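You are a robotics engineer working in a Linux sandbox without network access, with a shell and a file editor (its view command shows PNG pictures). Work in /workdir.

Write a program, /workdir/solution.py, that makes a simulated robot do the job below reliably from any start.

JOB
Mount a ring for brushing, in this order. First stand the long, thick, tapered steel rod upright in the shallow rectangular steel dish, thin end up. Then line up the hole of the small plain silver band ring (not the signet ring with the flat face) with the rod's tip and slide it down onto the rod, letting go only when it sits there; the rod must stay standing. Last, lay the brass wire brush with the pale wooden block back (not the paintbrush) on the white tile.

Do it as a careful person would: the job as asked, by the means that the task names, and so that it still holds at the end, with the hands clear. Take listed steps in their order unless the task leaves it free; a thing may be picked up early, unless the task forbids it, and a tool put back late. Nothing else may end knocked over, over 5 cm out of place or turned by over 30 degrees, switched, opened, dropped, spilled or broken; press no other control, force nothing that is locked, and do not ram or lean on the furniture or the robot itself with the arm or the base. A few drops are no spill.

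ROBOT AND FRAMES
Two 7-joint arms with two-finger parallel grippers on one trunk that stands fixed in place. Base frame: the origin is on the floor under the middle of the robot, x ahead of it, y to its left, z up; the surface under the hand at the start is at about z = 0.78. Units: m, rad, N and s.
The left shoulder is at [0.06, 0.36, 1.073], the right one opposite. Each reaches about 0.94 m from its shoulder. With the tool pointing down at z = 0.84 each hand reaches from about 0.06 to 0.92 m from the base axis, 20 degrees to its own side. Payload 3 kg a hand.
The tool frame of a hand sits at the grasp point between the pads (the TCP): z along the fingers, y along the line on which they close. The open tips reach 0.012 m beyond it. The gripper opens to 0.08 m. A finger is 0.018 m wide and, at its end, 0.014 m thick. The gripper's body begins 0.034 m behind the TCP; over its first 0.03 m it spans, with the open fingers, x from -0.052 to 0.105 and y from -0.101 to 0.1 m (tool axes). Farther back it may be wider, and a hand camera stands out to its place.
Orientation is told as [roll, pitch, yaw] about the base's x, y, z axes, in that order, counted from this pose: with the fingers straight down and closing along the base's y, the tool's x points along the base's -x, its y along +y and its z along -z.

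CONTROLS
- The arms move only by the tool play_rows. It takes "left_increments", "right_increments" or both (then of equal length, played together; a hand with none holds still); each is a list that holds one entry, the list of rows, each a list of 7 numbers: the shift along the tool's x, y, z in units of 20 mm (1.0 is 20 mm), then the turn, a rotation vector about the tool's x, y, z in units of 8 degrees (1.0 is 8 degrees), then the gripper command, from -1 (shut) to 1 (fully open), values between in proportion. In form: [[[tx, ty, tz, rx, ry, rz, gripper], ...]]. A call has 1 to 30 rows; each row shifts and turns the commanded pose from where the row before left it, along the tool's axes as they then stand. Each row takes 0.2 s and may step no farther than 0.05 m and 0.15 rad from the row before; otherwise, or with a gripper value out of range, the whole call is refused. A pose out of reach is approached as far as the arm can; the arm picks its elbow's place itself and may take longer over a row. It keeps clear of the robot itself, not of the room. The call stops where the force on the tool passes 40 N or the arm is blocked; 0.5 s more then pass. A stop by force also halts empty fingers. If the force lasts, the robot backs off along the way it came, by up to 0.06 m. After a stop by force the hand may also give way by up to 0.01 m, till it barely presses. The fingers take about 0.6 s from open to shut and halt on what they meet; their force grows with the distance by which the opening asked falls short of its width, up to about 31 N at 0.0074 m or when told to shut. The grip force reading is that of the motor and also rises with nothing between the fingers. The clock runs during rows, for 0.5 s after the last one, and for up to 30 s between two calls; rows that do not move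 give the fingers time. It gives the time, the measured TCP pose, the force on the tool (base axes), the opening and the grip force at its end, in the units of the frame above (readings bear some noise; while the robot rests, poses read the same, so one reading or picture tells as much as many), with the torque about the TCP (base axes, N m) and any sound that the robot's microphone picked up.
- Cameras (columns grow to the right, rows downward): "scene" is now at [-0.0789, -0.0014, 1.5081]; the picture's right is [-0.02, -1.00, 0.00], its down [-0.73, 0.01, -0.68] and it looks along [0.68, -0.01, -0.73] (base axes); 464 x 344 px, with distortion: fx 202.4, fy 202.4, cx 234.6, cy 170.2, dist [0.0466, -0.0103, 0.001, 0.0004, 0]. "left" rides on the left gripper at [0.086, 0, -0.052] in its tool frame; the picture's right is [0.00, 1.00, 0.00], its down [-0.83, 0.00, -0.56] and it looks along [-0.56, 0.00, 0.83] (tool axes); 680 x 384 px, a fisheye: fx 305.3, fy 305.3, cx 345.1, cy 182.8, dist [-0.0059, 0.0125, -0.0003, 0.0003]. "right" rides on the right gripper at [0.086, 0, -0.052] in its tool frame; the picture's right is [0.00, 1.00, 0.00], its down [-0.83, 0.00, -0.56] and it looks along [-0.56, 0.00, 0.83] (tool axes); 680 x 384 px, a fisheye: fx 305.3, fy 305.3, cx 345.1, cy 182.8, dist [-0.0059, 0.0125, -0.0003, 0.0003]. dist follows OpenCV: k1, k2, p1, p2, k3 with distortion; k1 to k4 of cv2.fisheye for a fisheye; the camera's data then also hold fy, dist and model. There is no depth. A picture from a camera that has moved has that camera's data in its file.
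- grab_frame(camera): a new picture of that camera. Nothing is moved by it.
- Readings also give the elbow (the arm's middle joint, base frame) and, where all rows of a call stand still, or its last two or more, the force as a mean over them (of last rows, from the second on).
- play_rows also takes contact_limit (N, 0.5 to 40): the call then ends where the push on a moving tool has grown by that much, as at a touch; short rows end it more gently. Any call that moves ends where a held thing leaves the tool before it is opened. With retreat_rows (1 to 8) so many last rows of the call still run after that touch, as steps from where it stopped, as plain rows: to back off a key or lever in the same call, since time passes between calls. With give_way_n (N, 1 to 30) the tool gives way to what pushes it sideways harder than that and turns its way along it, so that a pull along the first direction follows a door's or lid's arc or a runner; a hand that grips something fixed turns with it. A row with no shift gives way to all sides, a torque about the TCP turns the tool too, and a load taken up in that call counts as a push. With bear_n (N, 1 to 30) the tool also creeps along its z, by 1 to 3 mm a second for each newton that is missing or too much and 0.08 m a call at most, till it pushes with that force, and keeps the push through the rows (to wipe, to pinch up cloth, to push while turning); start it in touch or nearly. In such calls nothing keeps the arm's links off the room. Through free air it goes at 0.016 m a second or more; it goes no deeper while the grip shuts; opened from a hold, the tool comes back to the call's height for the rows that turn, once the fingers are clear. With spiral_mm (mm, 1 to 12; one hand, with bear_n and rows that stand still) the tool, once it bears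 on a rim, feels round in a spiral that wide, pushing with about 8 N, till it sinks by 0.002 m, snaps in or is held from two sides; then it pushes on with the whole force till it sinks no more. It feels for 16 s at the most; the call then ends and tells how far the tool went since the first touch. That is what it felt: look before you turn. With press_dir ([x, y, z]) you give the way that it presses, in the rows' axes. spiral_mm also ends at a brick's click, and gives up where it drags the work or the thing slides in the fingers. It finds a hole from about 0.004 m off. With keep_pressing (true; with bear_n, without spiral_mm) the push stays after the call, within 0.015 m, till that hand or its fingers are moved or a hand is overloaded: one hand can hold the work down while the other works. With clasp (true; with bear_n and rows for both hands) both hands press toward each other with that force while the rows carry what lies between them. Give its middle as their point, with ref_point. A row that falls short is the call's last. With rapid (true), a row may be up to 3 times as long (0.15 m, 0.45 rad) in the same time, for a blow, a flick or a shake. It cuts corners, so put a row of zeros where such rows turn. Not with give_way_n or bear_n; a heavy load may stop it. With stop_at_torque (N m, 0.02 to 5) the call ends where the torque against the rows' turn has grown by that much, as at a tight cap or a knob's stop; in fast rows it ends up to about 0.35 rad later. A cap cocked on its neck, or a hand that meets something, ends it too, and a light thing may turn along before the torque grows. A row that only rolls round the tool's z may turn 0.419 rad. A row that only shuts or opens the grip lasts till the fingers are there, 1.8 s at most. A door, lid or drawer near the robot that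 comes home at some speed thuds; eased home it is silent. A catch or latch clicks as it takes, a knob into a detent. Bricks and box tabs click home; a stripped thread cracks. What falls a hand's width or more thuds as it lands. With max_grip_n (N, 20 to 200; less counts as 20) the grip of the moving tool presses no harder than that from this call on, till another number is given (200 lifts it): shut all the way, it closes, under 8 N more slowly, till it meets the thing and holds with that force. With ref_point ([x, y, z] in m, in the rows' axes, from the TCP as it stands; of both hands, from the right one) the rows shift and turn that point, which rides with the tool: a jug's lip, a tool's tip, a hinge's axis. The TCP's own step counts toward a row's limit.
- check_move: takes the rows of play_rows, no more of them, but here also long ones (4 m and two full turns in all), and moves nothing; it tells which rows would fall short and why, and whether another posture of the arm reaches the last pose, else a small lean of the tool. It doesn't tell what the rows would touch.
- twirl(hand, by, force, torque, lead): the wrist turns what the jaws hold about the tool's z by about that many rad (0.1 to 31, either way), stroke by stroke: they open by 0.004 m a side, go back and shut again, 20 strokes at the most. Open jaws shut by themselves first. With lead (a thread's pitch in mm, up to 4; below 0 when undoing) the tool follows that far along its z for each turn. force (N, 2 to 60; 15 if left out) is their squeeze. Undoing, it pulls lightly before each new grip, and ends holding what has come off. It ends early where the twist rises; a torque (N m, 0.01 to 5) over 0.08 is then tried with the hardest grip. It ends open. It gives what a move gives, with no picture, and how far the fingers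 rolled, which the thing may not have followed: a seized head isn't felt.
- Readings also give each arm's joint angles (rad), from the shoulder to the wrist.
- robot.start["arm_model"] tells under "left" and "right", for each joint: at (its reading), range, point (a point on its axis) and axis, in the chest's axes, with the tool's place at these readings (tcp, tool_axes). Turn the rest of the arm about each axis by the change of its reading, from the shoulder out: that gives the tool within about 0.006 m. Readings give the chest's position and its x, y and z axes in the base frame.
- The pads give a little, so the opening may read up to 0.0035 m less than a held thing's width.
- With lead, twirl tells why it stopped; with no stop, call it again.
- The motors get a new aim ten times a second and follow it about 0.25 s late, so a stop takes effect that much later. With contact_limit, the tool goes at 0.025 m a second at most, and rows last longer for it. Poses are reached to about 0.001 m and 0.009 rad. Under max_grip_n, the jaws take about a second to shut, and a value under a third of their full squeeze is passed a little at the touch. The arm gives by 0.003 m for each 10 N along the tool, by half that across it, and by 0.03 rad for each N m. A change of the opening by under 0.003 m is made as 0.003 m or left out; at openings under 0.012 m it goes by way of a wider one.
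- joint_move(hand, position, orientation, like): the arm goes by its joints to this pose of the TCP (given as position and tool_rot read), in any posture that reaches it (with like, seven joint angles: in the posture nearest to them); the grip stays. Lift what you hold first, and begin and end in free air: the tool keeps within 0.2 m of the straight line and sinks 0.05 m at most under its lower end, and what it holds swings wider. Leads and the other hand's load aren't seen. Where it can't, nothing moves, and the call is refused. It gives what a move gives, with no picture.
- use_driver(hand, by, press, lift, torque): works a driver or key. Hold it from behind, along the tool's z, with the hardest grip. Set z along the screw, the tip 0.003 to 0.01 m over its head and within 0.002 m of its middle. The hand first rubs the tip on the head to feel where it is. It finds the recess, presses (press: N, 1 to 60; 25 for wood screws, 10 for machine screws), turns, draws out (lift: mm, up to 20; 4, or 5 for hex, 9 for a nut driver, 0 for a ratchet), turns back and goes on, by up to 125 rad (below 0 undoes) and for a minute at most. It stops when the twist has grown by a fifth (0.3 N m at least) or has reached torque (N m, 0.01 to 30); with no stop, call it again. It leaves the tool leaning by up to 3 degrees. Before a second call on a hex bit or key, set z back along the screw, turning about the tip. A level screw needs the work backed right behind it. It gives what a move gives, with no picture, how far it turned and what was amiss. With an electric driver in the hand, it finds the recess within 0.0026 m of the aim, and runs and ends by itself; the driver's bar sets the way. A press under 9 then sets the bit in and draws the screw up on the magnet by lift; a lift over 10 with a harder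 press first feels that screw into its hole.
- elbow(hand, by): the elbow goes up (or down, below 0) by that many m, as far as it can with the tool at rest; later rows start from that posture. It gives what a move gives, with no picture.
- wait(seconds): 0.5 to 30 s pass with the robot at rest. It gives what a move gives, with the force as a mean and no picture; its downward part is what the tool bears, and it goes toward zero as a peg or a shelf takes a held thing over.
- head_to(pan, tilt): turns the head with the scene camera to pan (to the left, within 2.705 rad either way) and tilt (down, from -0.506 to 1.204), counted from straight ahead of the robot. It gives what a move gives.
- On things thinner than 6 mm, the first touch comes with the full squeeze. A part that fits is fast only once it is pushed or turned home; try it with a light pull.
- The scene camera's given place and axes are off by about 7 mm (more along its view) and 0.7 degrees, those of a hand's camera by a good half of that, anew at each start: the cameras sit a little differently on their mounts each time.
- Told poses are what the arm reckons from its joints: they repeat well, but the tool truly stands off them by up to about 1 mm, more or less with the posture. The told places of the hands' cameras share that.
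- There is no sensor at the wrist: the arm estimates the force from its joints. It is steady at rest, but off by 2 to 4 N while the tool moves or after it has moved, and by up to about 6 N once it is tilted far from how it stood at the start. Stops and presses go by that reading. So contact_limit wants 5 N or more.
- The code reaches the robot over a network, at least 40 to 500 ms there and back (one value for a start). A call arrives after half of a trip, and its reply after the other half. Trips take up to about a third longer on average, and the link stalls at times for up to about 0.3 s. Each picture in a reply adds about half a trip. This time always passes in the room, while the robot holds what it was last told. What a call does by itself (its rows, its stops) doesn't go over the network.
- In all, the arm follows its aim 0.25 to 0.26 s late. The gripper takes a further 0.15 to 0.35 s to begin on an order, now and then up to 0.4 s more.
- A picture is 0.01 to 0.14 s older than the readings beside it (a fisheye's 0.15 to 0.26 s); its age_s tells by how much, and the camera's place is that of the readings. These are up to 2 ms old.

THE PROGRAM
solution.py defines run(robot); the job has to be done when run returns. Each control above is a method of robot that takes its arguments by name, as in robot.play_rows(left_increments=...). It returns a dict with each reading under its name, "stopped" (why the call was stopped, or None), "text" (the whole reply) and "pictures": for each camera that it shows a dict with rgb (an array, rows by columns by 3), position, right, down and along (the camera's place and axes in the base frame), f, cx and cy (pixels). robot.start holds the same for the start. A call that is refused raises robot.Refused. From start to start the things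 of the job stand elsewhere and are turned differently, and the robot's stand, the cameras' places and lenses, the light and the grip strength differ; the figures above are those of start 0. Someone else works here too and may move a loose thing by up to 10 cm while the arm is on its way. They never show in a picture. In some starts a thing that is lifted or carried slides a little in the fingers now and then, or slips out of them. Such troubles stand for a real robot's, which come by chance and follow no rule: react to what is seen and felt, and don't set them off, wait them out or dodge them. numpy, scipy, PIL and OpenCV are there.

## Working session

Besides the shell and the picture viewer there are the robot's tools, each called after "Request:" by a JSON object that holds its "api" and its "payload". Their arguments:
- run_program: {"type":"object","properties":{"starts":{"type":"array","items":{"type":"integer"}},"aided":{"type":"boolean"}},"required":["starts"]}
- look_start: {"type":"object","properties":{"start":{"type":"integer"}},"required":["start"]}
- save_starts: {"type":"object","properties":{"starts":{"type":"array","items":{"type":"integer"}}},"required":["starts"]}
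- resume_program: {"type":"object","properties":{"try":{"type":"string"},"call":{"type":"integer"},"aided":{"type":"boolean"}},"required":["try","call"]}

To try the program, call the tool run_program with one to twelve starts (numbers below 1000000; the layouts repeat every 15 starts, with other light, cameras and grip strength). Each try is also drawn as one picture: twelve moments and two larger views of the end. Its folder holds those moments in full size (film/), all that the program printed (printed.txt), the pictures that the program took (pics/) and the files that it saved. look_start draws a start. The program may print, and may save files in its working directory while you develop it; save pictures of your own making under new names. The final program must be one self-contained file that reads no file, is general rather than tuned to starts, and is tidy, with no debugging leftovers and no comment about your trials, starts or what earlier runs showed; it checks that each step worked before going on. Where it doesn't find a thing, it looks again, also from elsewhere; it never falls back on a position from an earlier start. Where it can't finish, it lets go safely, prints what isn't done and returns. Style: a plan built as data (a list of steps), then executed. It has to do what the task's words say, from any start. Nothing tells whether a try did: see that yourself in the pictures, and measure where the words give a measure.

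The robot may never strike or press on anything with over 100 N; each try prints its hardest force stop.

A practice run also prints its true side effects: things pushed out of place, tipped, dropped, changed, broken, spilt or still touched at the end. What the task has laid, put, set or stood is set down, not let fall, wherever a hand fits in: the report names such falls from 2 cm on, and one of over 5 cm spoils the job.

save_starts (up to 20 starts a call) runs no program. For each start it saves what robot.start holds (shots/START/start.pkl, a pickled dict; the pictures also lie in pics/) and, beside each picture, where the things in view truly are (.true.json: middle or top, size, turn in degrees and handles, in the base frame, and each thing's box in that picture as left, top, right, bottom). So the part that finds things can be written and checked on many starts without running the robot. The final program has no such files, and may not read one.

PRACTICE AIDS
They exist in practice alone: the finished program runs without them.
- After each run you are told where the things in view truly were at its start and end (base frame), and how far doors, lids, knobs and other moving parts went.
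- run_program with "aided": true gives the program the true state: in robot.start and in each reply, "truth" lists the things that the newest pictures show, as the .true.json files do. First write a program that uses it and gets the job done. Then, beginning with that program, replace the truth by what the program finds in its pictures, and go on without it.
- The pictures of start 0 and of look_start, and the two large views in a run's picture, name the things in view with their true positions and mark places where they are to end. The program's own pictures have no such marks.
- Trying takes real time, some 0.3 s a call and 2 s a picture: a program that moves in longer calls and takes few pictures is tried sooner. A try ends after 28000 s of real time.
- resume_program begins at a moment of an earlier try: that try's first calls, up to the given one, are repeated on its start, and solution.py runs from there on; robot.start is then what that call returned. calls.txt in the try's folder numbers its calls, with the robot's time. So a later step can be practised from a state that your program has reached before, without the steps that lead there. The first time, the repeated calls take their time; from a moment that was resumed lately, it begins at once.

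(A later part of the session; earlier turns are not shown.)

Request:
{"api": "run_program", "payload": {"starts": [48,49,50,51], "aided": true}}

```text
start 48: the program ran to its end; ended at 846 s after 495 calls; force stops 0; side effects: done dish was pushed out of place; picture: runs/019_start48/film.png
truly, at the start (base frame, m): ring mandrel middle [0.685, 0.071, 0.789], turned -162.0 degrees; done dish top [0.623, -0.273, 0.784], turned 27.0 degrees; plain band ring middle [0.271, 0.25, 0.786], turned 74.0 degrees; brass wire brush middle [0.386, -0.165, 0.798], turned 124.0 degrees; white tile top [0.295, 0.143, 0.786], turned -94.0 degrees; polishing mop middle [0.52, 0.283, 0.888], turned to -0.0 degrees (shut 0.0, open 360.0); steel dish middle [0.623, -0.273, 0.789], turned 27.0 degrees; square needle file middle [0.489, -0.254, 0.783], turned -92.0 degrees; round needle file middle [0.467, -0.246, 0.783], turned -89.0 degrees; bench polisher middle [0.52, 0.42, 0.859], turned -90.0 degrees; flat needle file middle [0.445, -0.238, 0.783], turned -86.0 degrees; fine emery stick middle [0.454, 0.199, 0.783], turned -89.0 degrees; round-nose pliers handle middle [0.464, -0.411, 0.783], turned to 0.0 degrees (shut 0.0, open 28.0); polisher switch middle [0.456, 0.385, 0.809], turned to 13.0 degrees (shut 13.0, open -13.0); round-nose pliers middle [0.47, -0.423, 0.784], turned 6.0 degrees; pink plastic bowl middle [0.505, -0.015, 0.8], turned -90.0 degrees
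truly, at the end (base frame, m): ring mandrel middle [0.648, -0.314, 0.79], turned 141.0 degrees; done dish top [0.609, -0.382, 0.784], turned -33.0 degrees; plain band ring middle [0.271, 0.25, 0.786], turned 74.0 degrees; brass wire brush middle [0.386, -0.165, 0.798], turned 124.0 degrees; white tile top [0.295, 0.143, 0.786], turned -94.0 degrees; bath lid middle [0.469, -0.79, 0.908], turned to -0.0 degrees (shut 0.0, open 105.0); steel bench block middle [0.365, -0.53, 0.79], turned -82.0 degrees; scale tare button middle [0.439, -0.615, 0.799], slid to -0.0 (shut 0.0, open 0.002); bench polisher middle [0.52, 0.42, 0.859], turned -90.0 degrees; ultrasonic bath middle [0.47, -0.79, 0.842], turned -90.0 degrees; bench polisher plug middle [0.62, 0.637, 0.885], turned 0.0 degrees; soldering brick middle [0.281, -0.364, 0.798], turned -90.0 degrees; scale middle [0.525, -0.56, 0.789], turned -90.0 degrees; bath switch middle [0.41, -0.84, 0.816], turned to 13.0 degrees (shut 13.0, open -13.0); rouge bar middle [0.37, 0.37, 0.791], turned -75.0 degrees; round-nose pliers middle [0.47, -0.423, 0.784], turned 6.0 degrees
truly, parts that move: polishing mop turns from 0 (shut) to 360 (open) degrees: -0 at the start, -0 to -0 on the way, -0 at the end; round-nose pliers handle turns from 0 (shut) to 28 (open) degrees: 0 at the start, 0 to 0 on the way, 0 at the end; polisher switch turns from 13 (shut) to -13 (open) degrees: 13 at the start, 13 to 13 on the way, 13 at the end; flat-nose pliers handle turns from 0 (shut) to 28 (open) degrees: 0 at the start, 0 to 0 on the way, 0 at the end; scale tare button slides from 0 (shut) to 2 (open) mm: -0 at the start, -0 to -0 on the way, -0 at the end; tweezers arm turns from 0 (shut) to 4 (open) degrees: 0 at the start, 0 to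 0 on the way, 0 at the end; bath lid turns from 0 (shut) to 105 (open) degrees: -0 at the start, -0 to -0 on the way, -0 at the end; catch drawer slides from 0 (shut) to 270 (open) mm: 0 at the start, 0 to 0 on the way, 0 at the end
Could not stand the rod in the dish: the thing slipped out of the fingers
Could not stand the rod in the dish: the thing slipped out of the fingers
Could not stand the rod in the dish: the place is out of reach or too cramped
Could not stand the rod in the dish: the place is out of reach or too cramped
Could not stand the rod in the dish: the place is out of reach or too cramped
Not done: stand the rod in the dish; slide the ring onto the rod
END clock 846.2

start 49: the program ran to its end; ended at 781 s after 555 calls; force stops 0; side effects: ring plain was dropped, not set down; picture: runs/019_start49/film.png
truly, at the start (base frame, m): ring mandrel middle [0.679, 0.034, 0.789], turned 152.0 degrees; done dish top [0.658, -0.37, 0.784], turned 51.0 degrees; plain band ring middle [0.213, 0.094, 0.786], turned 2.0 degrees; brass wire brush middle [0.241, -0.224, 0.798], turned -165.0 degrees; white tile top [0.295, 0.143, 0.786], turned -94.0 degrees; polishing mop middle [0.52, 0.283, 0.888], turned to -0.0 degrees (shut 0.0, open 360.0); steel dish middle [0.658, -0.37, 0.789], turned 51.0 degrees; square needle file middle [0.489, -0.254, 0.783], turned -92.0 degrees; round-nose pliers handle middle [0.464, -0.411, 0.783], turned to 0.0 degrees (shut 0.0, open 28.0); round needle file middle [0.467, -0.246, 0.783], turned -89.0 degrees; round-nose pliers middle [0.47, -0.423, 0.784], turned 6.0 degrees; flat needle file middle [0.445, -0.238, 0.783], turned -86.0 degrees; bench polisher middle [0.52, 0.42, 0.859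], turned -90.0 degrees; fine emery stick middle [0.454, 0.199, 0.783], turned -89.0 degrees; scale middle [0.525, -0.56, 0.789], turned -90.0 degrees; flat-nose pliers middle [0.35, -0.228, 0.784], turned 9.0 degrees
truly, at the end (base frame, m): ring mandrel middle [0.658, -0.368, 0.894], turned -32.0 degrees; done dish top [0.658, -0.37, 0.784], turned 51.0 degrees; brass wire brush middle [0.241, -0.224, 0.798], turned -165.0 degrees; white tile top [0.295, 0.143, 0.786], turned -94.0 degrees; bath lid middle [0.469, -0.79, 0.908], turned to -0.0 degrees (shut 0.0, open 105.0); steel bench block middle [0.365, -0.53, 0.79], turned -82.0 degrees; scale tare button middle [0.439, -0.615, 0.799], slid to -0.0 (shut 0.0, open 0.002); bench polisher middle [0.52, 0.42, 0.859], turned -90.0 degrees; ultrasonic bath middle [0.47, -0.79, 0.842], turned -90.0 degrees; bench polisher plug middle [0.62, 0.637, 0.885], turned 0.0 degrees; soldering brick middle [0.281, -0.364, 0.798], turned -90.0 degrees; scale middle [0.525, -0.56, 0.789], turned -90.0 degrees; bath switch middle [0.41, -0.84, 0.816], turned to 13.0 degrees (shut 13.0, open -13.0); rouge bar middle [0.37, 0.37, 0.791], turned -75.0 degrees; round-nose pliers middle [0.47, -0.423, 0.784], turned 6.0 degrees; round-nose pliers handle middle [0.464, -0.411, 0.783], turned to 0.0 degrees (shut 0.0, open 28.0)
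truly, parts that move: polishing mop turns from 0 (shut) to 360 (open) degrees: -0 at the start, -0 to -0 on the way, -0 at the end; round-nose pliers handle turns from 0 (shut) to 28 (open) degrees: 0 at the start, 0 to 0 on the way, 0 at the end; polisher switch turns from 13 (shut) to -13 (open) degrees: 13 at the start, 13 to 13 on the way, 13 at the end; flat-nose pliers handle turns from 0 (shut) to 28 (open) degrees: 0 at the start, 0 to 0 on the way, 0 at the end; tweezers arm turns from 0 (shut) to 4 (open) degrees: 0 at the start, 0 to 0 on the way, 0 at the end; scale tare button slides from 0 (shut) to 2 (open) mm: -0 at the start, -0 to -0 on the way, -0 at the end; bath lid turns from 0 (shut) to 105 (open) degrees: -0 at the start, -0 to -0 on the way, -0 at the end; bath switch turns from 13 (shut) to -13 (open) degrees: 13 at the start, 13 to 13 on the way, 13 at the end
Could not stand the rod in the dish: the thing slipped out of the fingers
Dropped [ 0.5819 -0.2517  1.0344] ([0.596, -0.311, 0.786], 0, -106.0)
Could not slide the ring onto the rod: practice drop
Dropped [ 0.5366 -0.3386  1.0344] ([0.693, -0.354, 0.792], 90, 37.0)
Could not slide the ring onto the rod: practice drop
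Could not slide the ring onto the rod: the ring is not to be seen
Could not slide the ring onto the rod: the ring is not to be seen
Not done: slide the ring onto the rod
END clock 781.1

start 50: the program ran to its end; ended at 783 s after 532 calls; force stops 0; side effects: ring plain was dropped, not set down; picture: runs/019_start50/film.png
truly, at the start (base frame, m): ring mandrel middle [0.653, 0.073, 0.79], turned -128.0 degrees; done dish top [0.612, -0.316, 0.784], turned -68.0 degrees; plain band ring middle [0.478, 0.174, 0.786], turned -2.0 degrees; brass wire brush middle [0.241, -0.224, 0.798], turned -165.0 degrees; white tile top [0.295, 0.143, 0.786], turned -94.0 degrees; polishing mop middle [0.52, 0.283, 0.888], turned to -0.0 degrees (shut 0.0, open 360.0); square needle file middle [0.489, -0.254, 0.783], turned -92.0 degrees; round needle file middle [0.467, -0.246, 0.783], turned -89.0 degrees; flat needle file middle [0.445, -0.238, 0.783], turned -86.0 degrees; flat-nose pliers middle [0.35, -0.228, 0.784], turned 9.0 degrees; fine emery stick middle [0.454, 0.199, 0.783], turned -89.0 degrees; flat-nose pliers handle middle [0.35, -0.217, 0.783], turned to 0.0 degrees (shut 0.0, open 28.0); coarse emery stick middle [0.428, 0.199, 0.783], turned -93.0 degrees; steel dish middle [0.612, -0.316, 0.789], turned -68.0 degrees; bench polisher middle [0.52, 0.42, 0.859], turned -90.0 degrees; polisher switch middle [0.456, 0.385, 0.809], turned to 13.0 degrees (shut 13.0, open -13.0)
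truly, at the end (base frame, m): ring mandrel middle [0.608, -0.315, 0.894], turned -1.0 degrees; done dish top [0.612, -0.316, 0.784], turned -68.0 degrees; plain band ring middle [0.613, -0.285, 0.792], turned 110.0 degrees; brass wire brush middle [0.241, -0.224, 0.798], turned -165.0 degrees; white tile top [0.295, 0.143, 0.786], turned -94.0 degrees; bath lid middle [0.469, -0.79, 0.908], turned to -0.0 degrees (shut 0.0, open 105.0); steel bench block middle [0.365, -0.53, 0.79], turned -82.0 degrees; scale tare button middle [0.439, -0.615, 0.799], slid to -0.0 (shut 0.0, open 0.002); bench polisher middle [0.52, 0.42, 0.859], turned -90.0 degrees; ultrasonic bath middle [0.47, -0.79, 0.842], turned -90.0 degrees; bench polisher plug middle [0.62, 0.637, 0.885], turned 0.0 degrees; soldering brick middle [0.281, -0.364, 0.798], turned -90.0 degrees; scale middle [0.525, -0.56, 0.789], turned -90.0 degrees; bath switch middle [0.41, -0.84, 0.816], turned to 13.0 degrees (shut 13.0, open -13.0); rouge bar middle [0.37, 0.37, 0.791], turned -75.0 degrees; round-nose pliers middle [0.47, -0.423, 0.784], turned 6.0 degrees
truly, parts that move: polishing mop turns from 0 (shut) to 360 (open) degrees: -0 at the start, -0 to -0 on the way, -0 at the end; flat-nose pliers handle turns from 0 (shut) to 28 (open) degrees: 0 at the start, 0 to 0 on the way, 0 at the end; polisher switch turns from 13 (shut) to -13 (open) degrees: 13 at the start, 13 to 13 on the way, 13 at the end; round-nose pliers handle turns from 0 (shut) to 28 (open) degrees: 0 at the start, 0 to 0 on the way, 0 at the end; tweezers arm turns from 0 (shut) to 4 (open) degrees: 0 at the start, 0 to 0 on the way, 0 at the end; scale tare button slides from 0 (shut) to 2 (open) mm: -0 at the start, -0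 to -0 on the way, -0 at the end; bath lid turns from 0 (shut) to 105 (open) degrees: -0 at the start, -0 to -0 on the way, -0 at the end; catch drawer slides from 0 (shut) to 270 (open) mm: 0 at the start, 0 to 0 on the way, 0 at the end
Dropped [ 0.4724 -0.2772  1.0345] ([0.512, -0.276, 0.786], 0, -42.0)
Could not slide the ring onto the rod: practice drop
Dropped [ 0.5534 -0.1845  1.036 ] ([0.613, -0.285, 0.792], 90, 110.0)
Could not slide the ring onto the rod: practice drop
Could not slide the ring onto the rod: the ring is not to be seen
Could not slide the ring onto the rod: the ring is not to be seen
Could not slide the ring onto the rod: the ring is not to be seen
Not done: slide the ring onto the rod
END clock 783.0

start 51: the program ran to its end; ended at 773 s after 545 calls; force stops 0; side effects: ring plain was dropped, not set down; picture: runs/019_start51/film.png
truly, at the start (base frame, m): ring mandrel middle [0.658, -0.148, 0.79], turned 92.0 degrees; done dish top [0.564, -0.315, 0.784], turned -80.0 degrees; plain band ring middle [0.489, 0.103, 0.786], turned 151.0 degrees; brass wire brush middle [0.41, -0.305, 0.798], turned 96.0 degrees; white tile top [0.295, 0.143, 0.786], turned -94.0 degrees; polishing mop middle [0.52, 0.283, 0.888], turned to -0.0 degrees (shut 0.0, open 360.0); fine emery stick middle [0.454, 0.2, 0.783], turned -89.0 degrees; coarse emery stick middle [0.428, 0.2, 0.783], turned -93.0 degrees; pink plastic bowl middle [0.505, -0.015, 0.8], turned -90.0 degrees; borax cake middle [0.505, -0.015, 0.794], turned -90.0 degrees; steel dish middle [0.564, -0.315, 0.789], turned -80.0 degrees; round-nose pliers handle middle [0.464, -0.411, 0.783], turned to 0.0 degrees (shut 0.0, open 28.0); round-nose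 pliers middle [0.471, -0.423, 0.784], turned 6.0 degrees; bench polisher middle [0.52, 0.42, 0.859], turned -90.0 degrees; square needle file middle [0.489, -0.254, 0.783], turned -92.0 degrees; round needle file middle [0.467, -0.246, 0.783], turned -89.0 degrees
truly, at the end (base frame, m): ring mandrel middle [0.562, -0.313, 0.894], turned -23.0 degrees; done dish top [0.564, -0.315, 0.784], turned -80.0 degrees; plain band ring middle [0.54, -0.251, 0.788], turned -21.0 degrees; brass wire brush middle [0.41, -0.305, 0.798], turned 96.0 degrees; white tile top [0.295, 0.143, 0.786], turned -94.0 degrees; bath lid middle [0.469, -0.79, 0.908], turned to -0.0 degrees (shut 0.0, open 105.0); steel bench block middle [0.365, -0.53, 0.79], turned -82.0 degrees; scale tare button middle [0.439, -0.615, 0.799], slid to -0.0 (shut 0.0, open 0.002); bench polisher middle [0.52, 0.42, 0.859], turned -90.0 degrees; ultrasonic bath middle [0.47, -0.79, 0.842], turned -90.0 degrees; bench polisher plug middle [0.62, 0.638, 0.885], turned 0.0 degrees; soldering brick middle [0.281, -0.364, 0.798], turned -90.0 degrees; scale middle [0.525, -0.56, 0.789], turned -90.0 degrees; bath switch middle [0.41, -0.84, 0.816], turned to 13.0 degrees (shut 13.0, open -13.0); rouge bar middle [0.37, 0.37, 0.791], turned -75.0 degrees; round-nose pliers middle [0.471, -0.423, 0.784], turned 6.0 degrees
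truly, parts that move: polishing mop turns from 0 (shut) to 360 (open) degrees: -0 at the start, -0 to -0 on the way, -0 at the end; round-nose pliers handle turns from 0 (shut) to 28 (open) degrees: 0 at the start, 0 to 0 on the way, 0 at the end; polisher switch turns from 13 (shut) to -13 (open) degrees: 13 at the start, 13 to 13 on the way, 13 at the end; flat-nose pliers handle turns from 0 (shut) to 28 (open) degrees: 0 at the start, 0 to 0 on the way, 0 at the end; scale tare button slides from 0 (shut) to 2 (open) mm: -0 at the start, -0 to -0 on the way, -0 at the end; tweezers arm turns from 0 (shut) to 4 (open) degrees: 0 at the start, 0 to 0 on the way, 0 at the end; bath lid turns from 0 (shut) to 105 (open) degrees: -0 at the start, -0 to -0 on the way, -0 at the end; catch drawer slides from 0 (shut) to 270 (open) mm: 0 at the start, 0 to 0 on the way, 0 at the end
Could not stand the rod in the dish: the thing slipped out of the fingers
Dropped [ 0.5631 -0.1648  1.035 ] ([0.559, -0.209, 0.786], 0, 77.0)
Could not slide the ring onto the rod: practice drop
Dropped [ 0.4992 -0.176   1.0346] ([0.54, -0.251, 0.788], 90, -21.0)
Could not slide the ring onto the rod: practice drop
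Could not slide the ring onto the rod: the ring is not to be seen
Could not slide the ring onto the rod: the ring is not to be seen
Not done: slide the ring onto the rod
END clock 772.6
```

```bash
cd /workdir && ls && wc -l src/*.py && cat dev/build.sh && cat src/h_job.py
```

```text
dev
pics
runs
shots
solution.py
src
start0
tr.py
   86 src/a_head.py
  135 src/b_view.py
   75 src/c_height.py
  179 src/d_find.py
  193 src/e_fit.py
  143 src/f_arm.py
  100 src/g_hand.py
  407 src/h_job.py
 1318 total
cd /workdir; cat src/*.py > solution.py; [ "$1" = final ] || cat dev/tail.py >> solution.py; python3 -c "import solution"; wc -l solution.py


# ---------------------------------------------------------------- the job

# Camera places over one half of the table: x, distance to the side, azimuth of the camera's side of the tool, tilt.
LOOKOUTS = [(0.46, 0.14, 2.84, 0.3), (0.45, 0.40, 3.64, 0.3), (0.28, 0.33, 3.34, 0.5), (0.28, 0.08, 2.34, 0.5), (0.38, 0.22, 1.57, 0.5),
            (0.44, 0.02, 0.54, 0.5), (0.63, 0.06, -0.06, 0.55), (0.64, 0.28, 0.44, 0.55), (0.60, 0.22, 1.54, 0.5)]
AZIMUTHS = np.radians(np.arange(0, 360, 10))


class Job:
    """The hands, and what is known of the bench."""

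    def __init__(self, robot):
        self.hands = [Hand(robot, side) for side in SIDES]
        self.terrain = Terrain(np.full(Terrain.grid.shape, TALLEST, np.float32))
        self.calibrated = self.surveyed = self.ring_mounted = self.brush_set_down = False
        self.hands_free, self.surveys = True, 0
        self.rod = self.tip = self.dish = self.ring = self.brush = self.tile = self.tile_shape = None
        self.route = self.held = self.taken = None

    @property
    def obstacles(self):
        return self.terrain if self.tip is None else self.terrain.painted(self.tip, self.tip, 0.02, float(self.tip[2] - TABLE))

    def go(self, route):
        """Brings a hand to the start of its route, with the other one out of the way."""
        if route is None:
            raise Setback("the place is out of reach or too cramped")
        self.route = route
        for hand in self.hands:
            if hand is not route.hand:
                self.park(hand)
        route.hand.travel(route, self.obstacles)
        return route

    def park(self, hand):
        if not is_parked(hand):
            hand.travel(best_route(hand, [Route([parking(hand)])], self.obstacles, hand.opening), self.obstacles)

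    def view_from(self, hand, camera, azimuth, tilt):
        """A picture from about this camera place, or None if the hand cannot get there."""
        routes = []
        for rise in (0.0, 0.05, 0.1):
            for swing in (0.0, -0.5, 0.5):
                axes = leaning(azimuth + swing, tilt)
                position = camera + rise * UP - axes @ CAMERA_IN_TOOL
                if self.obstacles.room(placed(np.vstack([BODY_POINTS, finger_points(0.08)]), position, axes), 0.04) > 0.04:
                    routes.append(Route([(position, axes)], -40 * rise - 4 * abs(swing)))
        with suppress(Setback):
            self.go(best_route(hand, routes, self.obstacles, hand.opening) if routes else None)
            return hand.look()

    def choose(self, takes, gives, terrain, opening):
        """The best way to take a thing, for a hand that can also bring it where it belongs."""
        options = []
        for hand in self.hands:
            for detail in {route.detail for route in takes}:
                take = best_route(hand, [route for route in takes if route.detail == detail], terrain, opening)
                give = take and best_route(hand, gives(detail), self.terrain, opening)
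                if give:
                    options.append((take.merit + 0.5 * give.merit, take))
        return max(options, key=lambda option: option[0])[1] if options else None

    def pick(self, pose, widths, least_width, held, outline_points):
        """Comes down on a thing, shuts the fingers, checks by their opening that they have it, and lifts it."""
        hand = self.route.hand
        hand.move(*stack(pose, 0.02)[0])
        if hand.move(*pose, step=0.002, touch=8):
            raise Setback("the fingers met something on the way down")
        hand.grip(0.0)
        if not widths[0] < hand.width < widths[1]:
            raise Setback("the fingers did not close on the thing")
        self.taken, self.held = hand.pose, held.gripped_at(hand.pose)
        hand.load, hand.least_width = (outline_points - hand.pose[0]) @ hand.pose[1], least_width
        hand.shift(0.025 * UP, step=0.005)


def parking(hand):
    sign = SIDES[hand.side]
    return np.array([0.30, sign * 0.60, 1.15]), leaning(np.pi + sign * 0.7, 0.0)


def is_parked(hand):
    return np.linalg.norm(hand.pose[0] - parking(hand)[0]) < 0.02


def need(**things):
    for name, thing in things.items():
        if thing is None:
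            raise Setback(f"the {name} is not to be seen")


def stack(pose, *rises):
    return [(pose[0] + rise * UP, pose[1]) for rise in rises]


def offset_from(thing, point):
    """How far a point is from the middle of a thing, along it and across it."""
    return np.abs((point - thing.place) @ heading(thing.yaw + np.array([0, np.pi / 2])).T)


def survey(job):
    """Looks over the bench with both hand cameras, each time from other places, and finds the things and what stands in the way."""
    views, shift = [], min(job.surveys, 1) * 0.03 * heading(2.4 * job.surveys)
    job.surveys += 1
    for hand in job.hands:
        sign = SIDES[hand.side]
        hand.grip(0.08)
        views += filter(None, [job.view_from(hand, shift + (x, sign * y, 1.12), sign * azimuth, tilt) for x, y, azimuth, tilt in LOOKOUTS])
    job.calibrated = job.calibrated or calibrate(views)
    if not job.calibrated or len(views) < len(LOOKOUTS):
        raise Setback("the pictures do not cover the table")
    take_stock(job, views)


def take_stock(job, views):
    job.terrain = Terrain(measure_heights(views, Terrain.grid))
    job.dish = locate(DISH, views, WORK_AREA)
    job.tip = None if job.tip is None else find_standing_rod(views, job.tip)
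    job.rod = find_lying_rod(views, job.terrain) if job.tip is None else None
    job.ring_mounted = job.tip is not None and (job.ring_mounted or ring_on_rod(views, job.tip) > 0.08)
    job.ring = None if job.ring_mounted else locate(RING, views, WORK_AREA)
    job.tile = locate(job.tile_shape, views, WORK_AREA) if job.tile_shape else find_tile(views, job.dish)
    job.tile_shape = job.tile_shape or job.tile and job.tile.shape
    job.brush = locate_any(BRUSHES, views, WORK_AREA) or job.tile and locate_any(BRUSHES_ON_TILE, views, around(job.tile.place, 0.05))
    job.surveyed = True


# ---------------------------------------------------------------- the rod

def rod_stands(job):
    return job.tip is not None and (job.dish is None or all(offset_from(job.dish, job.tip) < np.array(DISH_SIZE) / 2))


def rod_grip(rod, lean):
    """The rod is taken at its point of balance, with the camera toward its thin end."""
    axes = leaning(rod.yaw, -lean)
    return rod.place - 0.0048 * axes[:, 2], axes


def rod_routes(dish, held):
    """Ways to look down at the dish past the rod, stand the rod there and draw back."""
    routes = []
    for azimuth in AZIMUTHS:
        position, axes = held.upright_at(np.append(dish.place[:2], TABLE + DISH_FLOOR + ROD_BALANCE), azimuth)
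        back, side = -heading(azimuth), heading(azimuth + np.pi / 2)
        poses = [(position + offset, axes) for offset in (0.05 * UP, 0 * UP, 0.09 * back, 0.12 * back + 0.1 * UP)]
        routes += [Route([(position + 0.07 * back + way * 0.11 * side + 0.08 * UP, leaning(azimuth, 0.8))] + poses, 0.0, azimuth) for way in (-1, 1)]
    return routes


def take_rod(job):
    need(rod=job.rod, dish=job.dish)
    rod, opening = job.rod, 0.05
    base, axis = lying_rod(rod.place, rod.yaw)
    terrain = job.terrain.painted(base, base + ROD_LENGTH * axis, 0.02, 0.0)

    def gives(lean):
        return rod_routes(job.dish, Held(rod.place, axis).gripped_at(rod_grip(rod, lean)))

    takes = [Route(stack(rod_grip(rod, lean), 0.12, 0.0), 4 * lean, lean) for lean in (0.2, 0.1, 0.0)]
    route = job.go(job.choose(takes, gives, terrain, opening))
    hand = route.hand
    views = [hand.look()]
    hand.grip(opening)
    hand.move(*stack(route.poses[1], 0.035)[0])
    rod = fit_lying_rod(views + [hand.look()], rod, 0.0)
    if rod.score < 0.2 + 30 * np.linalg.norm(rod.place - job.rod.place) or np.cos(rod.yaw - job.rod.yaw) < 0.9:
        raise Setback("the rod is no longer where it was")
    base, axis = lying_rod(rod.place, rod.yaw)
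    job.pick(rod_grip(rod, route.detail), (0.0182, 0.0212), 0.008, Held(rod.place, axis), base + np.linspace(0, ROD_LENGTH, 12)[:, None] * axis)


def stand_rod(job):
    hand = job.route.hand
    azimuth = job.go(best_route(hand, rod_routes(job.dish, job.held), job.terrain, 0.07)).detail
    job.dish = locate(DISH, [hand.look()], around(job.dish.place, 0.12))
    need(dish=job.dish)
    foot = np.append(job.dish.place[:2], TABLE + DISH_FLOOR)

    def upright(rise):
        return held.upright_at(foot + (ROD_BALANCE + rise) * UP, azimuth)

    held = job.held
    hand.move(*upright(0.055))
    held = fit_held_rod(hand.look(), job.held, hand.width)
    for _ in range(4):
        hand.move(*upright(0.03))
        if not hand.move(*upright(-0.012), step=0.0015, touch=6):
            raise Setback("the rod found no floor")
        view = hand.look()
        held = fit_held_rod(view, job.held, hand.width)
        balance, axis = held.seen_from(view)
        if np.arccos(axis[2]) < 0.03:
            break
        hand.shift(0.02 * UP, step=0.01)
    else:
        raise Setback("the rod does not stay upright in the fingers")
    if balance[2] - ROD_BALANCE > foot[2] + 0.009:
        raise Setback("the rod came down on something above the floor of the dish")
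    job.tip = np.append(balance[:2], foot[2] + ROD_LENGTH)
    hand.grip(0.03)
    hand.grip(0.07)
    hand.shift(-0.09 * heading(azimuth), step=0.012)
    views = [hand.look()]
    hand.shift(-0.03 * heading(azimuth) + 0.1 * UP)
    views.append(hand.look())
    job.dish = locate(DISH, views, around(foot, 0.12))
    need(dish=job.dish)
    if fit_standing_rod(views, job.tip, 0.004)[1] < 0.45 or not rod_stands(job):
        raise Setback("the rod is not standing in the dish")


# ---------------------------------------------------------------- the ring

def ring_grip(ring, azimuth, tilt):
    """The fingers lean, so that the camera can see through the ring, and end just above the table."""
    return np.append(ring.place[:2], TABLE + 0.012 * np.cos(tilt) + 0.009 * np.sin(tilt) + 0.0017), leaning(azimuth, tilt)


def ring_routes(tip, held):
    """Ways to look at the rod's tip from both sides, lower the ring onto the rod and draw back."""
    routes = []
    for azimuth in AZIMUTHS:
        position, axes = held.upright_at(tip, azimuth)
        back, side = -heading(azimuth), heading(azimuth + np.pi / 2)
        offsets = (0.05 * back + 0.06 * side + 0.02 * UP, 0.075 * back + 0.02 * UP, 0.05 * back - 0.06 * side + 0.02 * UP,
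                   -RING_SEAT * UP, 0.06 * back - RING_SEAT * UP)
        routes.append(Route([(position + offset, axes) for offset in offsets], 0.0, azimuth))
    return routes


def take_ring(job):
    need(ring=job.ring)
    ring, opening = job.ring, 0.026
    terrain = job.obstacles.painted(ring.place, ring.place, 0.013, 0.0)

    def gives(tilt):
        return ring_routes(job.tip, Held(ring.place - RING_HEIGHT / 2 * UP, UP).gripped_at(ring_grip(ring, 0.0, tilt)))

    takes = [Route(stack(ring_grip(ring, azimuth, tilt), 0.08, 0.0), 4 * tilt, tilt) for azimuth in AZIMUTHS for tilt in (0.78, 0.6, 0.4)]
    route = job.go(job.choose(takes, gives, terrain, opening))
    hand, azimuth = route.hand, bearing(route.poses[0][1][:, 2])
    hand.grip(opening)
    for rise in (0.05, 0.02):
        hand.move(*stack(ring_grip(ring, azimuth, route.detail), rise)[0])
        ring = locate(RING, [hand.look()], around(ring.place, 0.006), 0.6)
        need(ring=ring)
    job.pick(ring_grip(ring, azimuth, route.detail), (0.0135, 0.0175), 0.0133, Held(ring.place - RING_HEIGHT / 2 * UP, UP), ring.place[None] - RING_HEIGHT * UP)


def line_up_ring(job, hand, ahead, play):
    """Measures the rod's tip and the ring in the same pictures, and brings the ring just above the tip, or that much ahead of it."""
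    route = job.go(best_route(hand, ring_routes(job.tip, job.held), job.terrain, 0.05))
    views = []
    for pose in route.poses[:3]:
        hand.move(*pose)
        views.append(hand.look())
    tip, score = fit_standing_rod(views, job.tip, 0.008, (0.12, ROD_LENGTH))
    if score < 0.35:
        raise Setback("the rod is no longer where it stood")
    job.tip, job.held = tip, fit_held_ring(views, job.held, play)
    above = tip + ahead * heading(route.detail)
    hand.move(*job.held.upright_at(above + 0.024 * UP, route.detail))
    hand.home_in(*job.held.upright_at(above + 0.014 * UP, route.detail))


def mount_ring(job):
    """Lowers the ring till it sits. If it meets the rod's tip instead, that tells how high it is in the fingers."""
    hand, play = job.route.hand, 0.006
    for ahead in (0.0, 0.0, 0.0013, -0.0013, 0.0):
        line_up_ring(job, hand, ahead, play)
        touched = hand.shift(-(RING_SEAT + 0.026) * UP, step=0.0015, touch=5)
        depth = job.tip[2] - (hand.pose[0] + hand.pose[1] @ job.held.point)[2]
        if touched and depth > RING_SEAT - 0.01:
            break
        if depth < 0.005:
            job.held, play = job.held.moved((depth + RING_HEIGHT / 2) * job.held.axis, np.zeros(3)), 0.001
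        hand.shift((depth + 0.03) * UP, step=0.004)
    else:
        raise Setback("the ring did not slide down to its seat")
    back = -heading(job.route.detail)
    hand.grip(0.045)
    hand.shift(0.06 * back, step=0.01)
    views = [hand.look()]
    hand.shift(0.02 * back + 0.06 * UP)
    views.append(hand.look())
    job.tip, score = fit_standing_rod(views, job.tip, 0.004)
    job.ring_mounted = score > 0.35 and ring_on_rod(views, job.tip) > 0.3
    if not job.ring_mounted:
        raise Setback("the ring is not sitting on the standing rod")


# ---------------------------------------------------------------- the brush

def brush_lies(job):
    return bool(job.brush_set_down and job.brush and job.tile) and all(offset_from(job.tile, job.brush.place) < (0.022, 0.015))


def brush_grip(brush, swing, tilt):
    return brush.place - 0.009 * UP, leaning(brush.yaw + swing, tilt)


def brush_routes(tile, held, height):
    return [Route(stack(held.upright_at(tile.place + height * UP, tile.yaw + swing), 0.07, 0.0)) for swing in (0.0, np.pi)]


def take_brush(job):
    """The brush is taken across, whether it stands on its bristles or lies on its side."""
    need(brush=job.brush, tile=job.tile)
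    brush, (width, height) = job.brush, job.brush.shape.section
    half, opening = BRUSH_LENGTH / 2 * heading(brush.yaw), width + 0.024
    terrain = job.obstacles.painted(brush.place - 0.75 * half, brush.place + 0.75 * half, width / 2 + 0.013, 0.0)

    def gives(way):
        return brush_routes(job.tile, Held(brush.place, UP).gripped_at(brush_grip(brush, *way)), height)

    takes = [Route(stack(brush_grip(brush, swing, tilt), 0.08, 0.0), 0.0, (swing, tilt)) for swing in (0.0, np.pi) for tilt in (0.0, 0.25, 0.5)]
    route = job.go(job.choose(takes, gives, terrain, opening))
    hand = route.hand
    hand.grip(opening)
    hand.shift(-0.03 * UP)
    brush = locate(brush.shape, [hand.look()], around(brush.place, 0.01), 0.45)
    need(brush=brush)
    brush.yaw += np.pi * (np.cos(brush.yaw - job.brush.yaw) < 0)
    job.brush_set_down = False
    job.pick(brush_grip(brush, *route.detail), (width - 0.005, width + 0.006), 0.015, Held(brush.place, UP), brush.place - height * UP + np.outer((-1, 0, 1), half))


def lay_brush(job):
    hand, (width, height) = job.route.hand, job.brush.shape.section
    for _ in range(3):
        route = job.go(best_route(hand, brush_routes(job.tile, job.held, height), job.obstacles, 0.05))
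        tile = locate(job.tile_shape, [hand.look()], around(job.tile.place, 0.12), 0.75)
        need(tile=tile)
        if np.linalg.norm(tile.place - job.tile.place) < 0.006:
            break
        job.tile = tile
    hand.move(*stack(route.poses[1], 0.03)[0])
    if not hand.shift(-0.042 * UP, step=0.0014, touch=6):
        raise Setback("the brush found no floor")
    hand.grip(width + 0.035)
    hand.shift(0.12 * UP)
    job.brush_set_down, job.brush = True, locate_any(BRUSHES_ON_TILE, [hand.look()], around(job.tile.place, 0.02))
    if not brush_lies(job):
        raise Setback("the brush is not lying on the tile")


# ---------------------------------------------------------------- the plan

def free_hands(job):
    """Sets a held thing down where it was taken, opens the fingers and lifts the hands clear."""
    for hand in job.hands:
        if hand.load is not None:
            with suppress(Setback):
                job.go(best_route(hand, [Route(stack(job.taken, 0.06))], job.obstacles, 0.0))
        if hand.load is not None:
            hand.move(np.append(hand.aim[0][:2], job.taken[0][2] - 0.008), step=0.0015, touch=10)
        if hand.opening == 0:
            hand.grip(max(0.03, hand.width + 0.02))
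        with suppress(Setback):
            hand.shift(np.clip(1.06 - hand.pose[0][2], 0, 0.15) * UP)
    job.hands_free = True


def park_hands(job):
    for hand in job.hands:
        job.park(hand)


@dataclass
class Step:
    what: str
    actions: tuple
    is_done: object


PLAN = [
    Step("free the hands", (free_hands,), lambda job: job.hands_free),
    Step("look over the bench", (survey,), lambda job: job.surveyed),
    Step("stand the rod in the dish", (take_rod, stand_rod), rod_stands),
    Step("slide the ring onto the rod", (take_ring, mount_ring), lambda job: job.ring_mounted),
    Step("lay the brush on the tile", (take_brush, lay_brush), brush_lies),
    Step("draw the hands back", (park_hands,), lambda job: all(map(is_parked, job.hands))),
]
MOST_SETBACKS = 12


def run(robot):
    """Works at the first step that is not done. After a setback the hands are freed and the bench is looked over again."""
    job, setbacks = Job(robot), 0
    while setbacks < MOST_SETBACKS and (step := next((step for step in PLAN if not step.is_done(job)), None)):
        try:
            for action in step.actions:
                action(job)
        except (Setback, robot.Refused) as trouble:
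            print(f"Could not {step.what}: {trouble}")
            setbacks += 1
            job.hands_free = job.surveyed = False
            if job.route:
                job.route.hand.mishaps.append(job.route.posture)
    if setbacks == MOST_SETBACKS:
        for action in (free_hands, park_hands):
            with suppress(Setback, robot.Refused):
                action(job)
        print("Not done:", "; ".join(step.what for step in PLAN[2:] if not step.is_done(job)) or "the last look over the bench")
```

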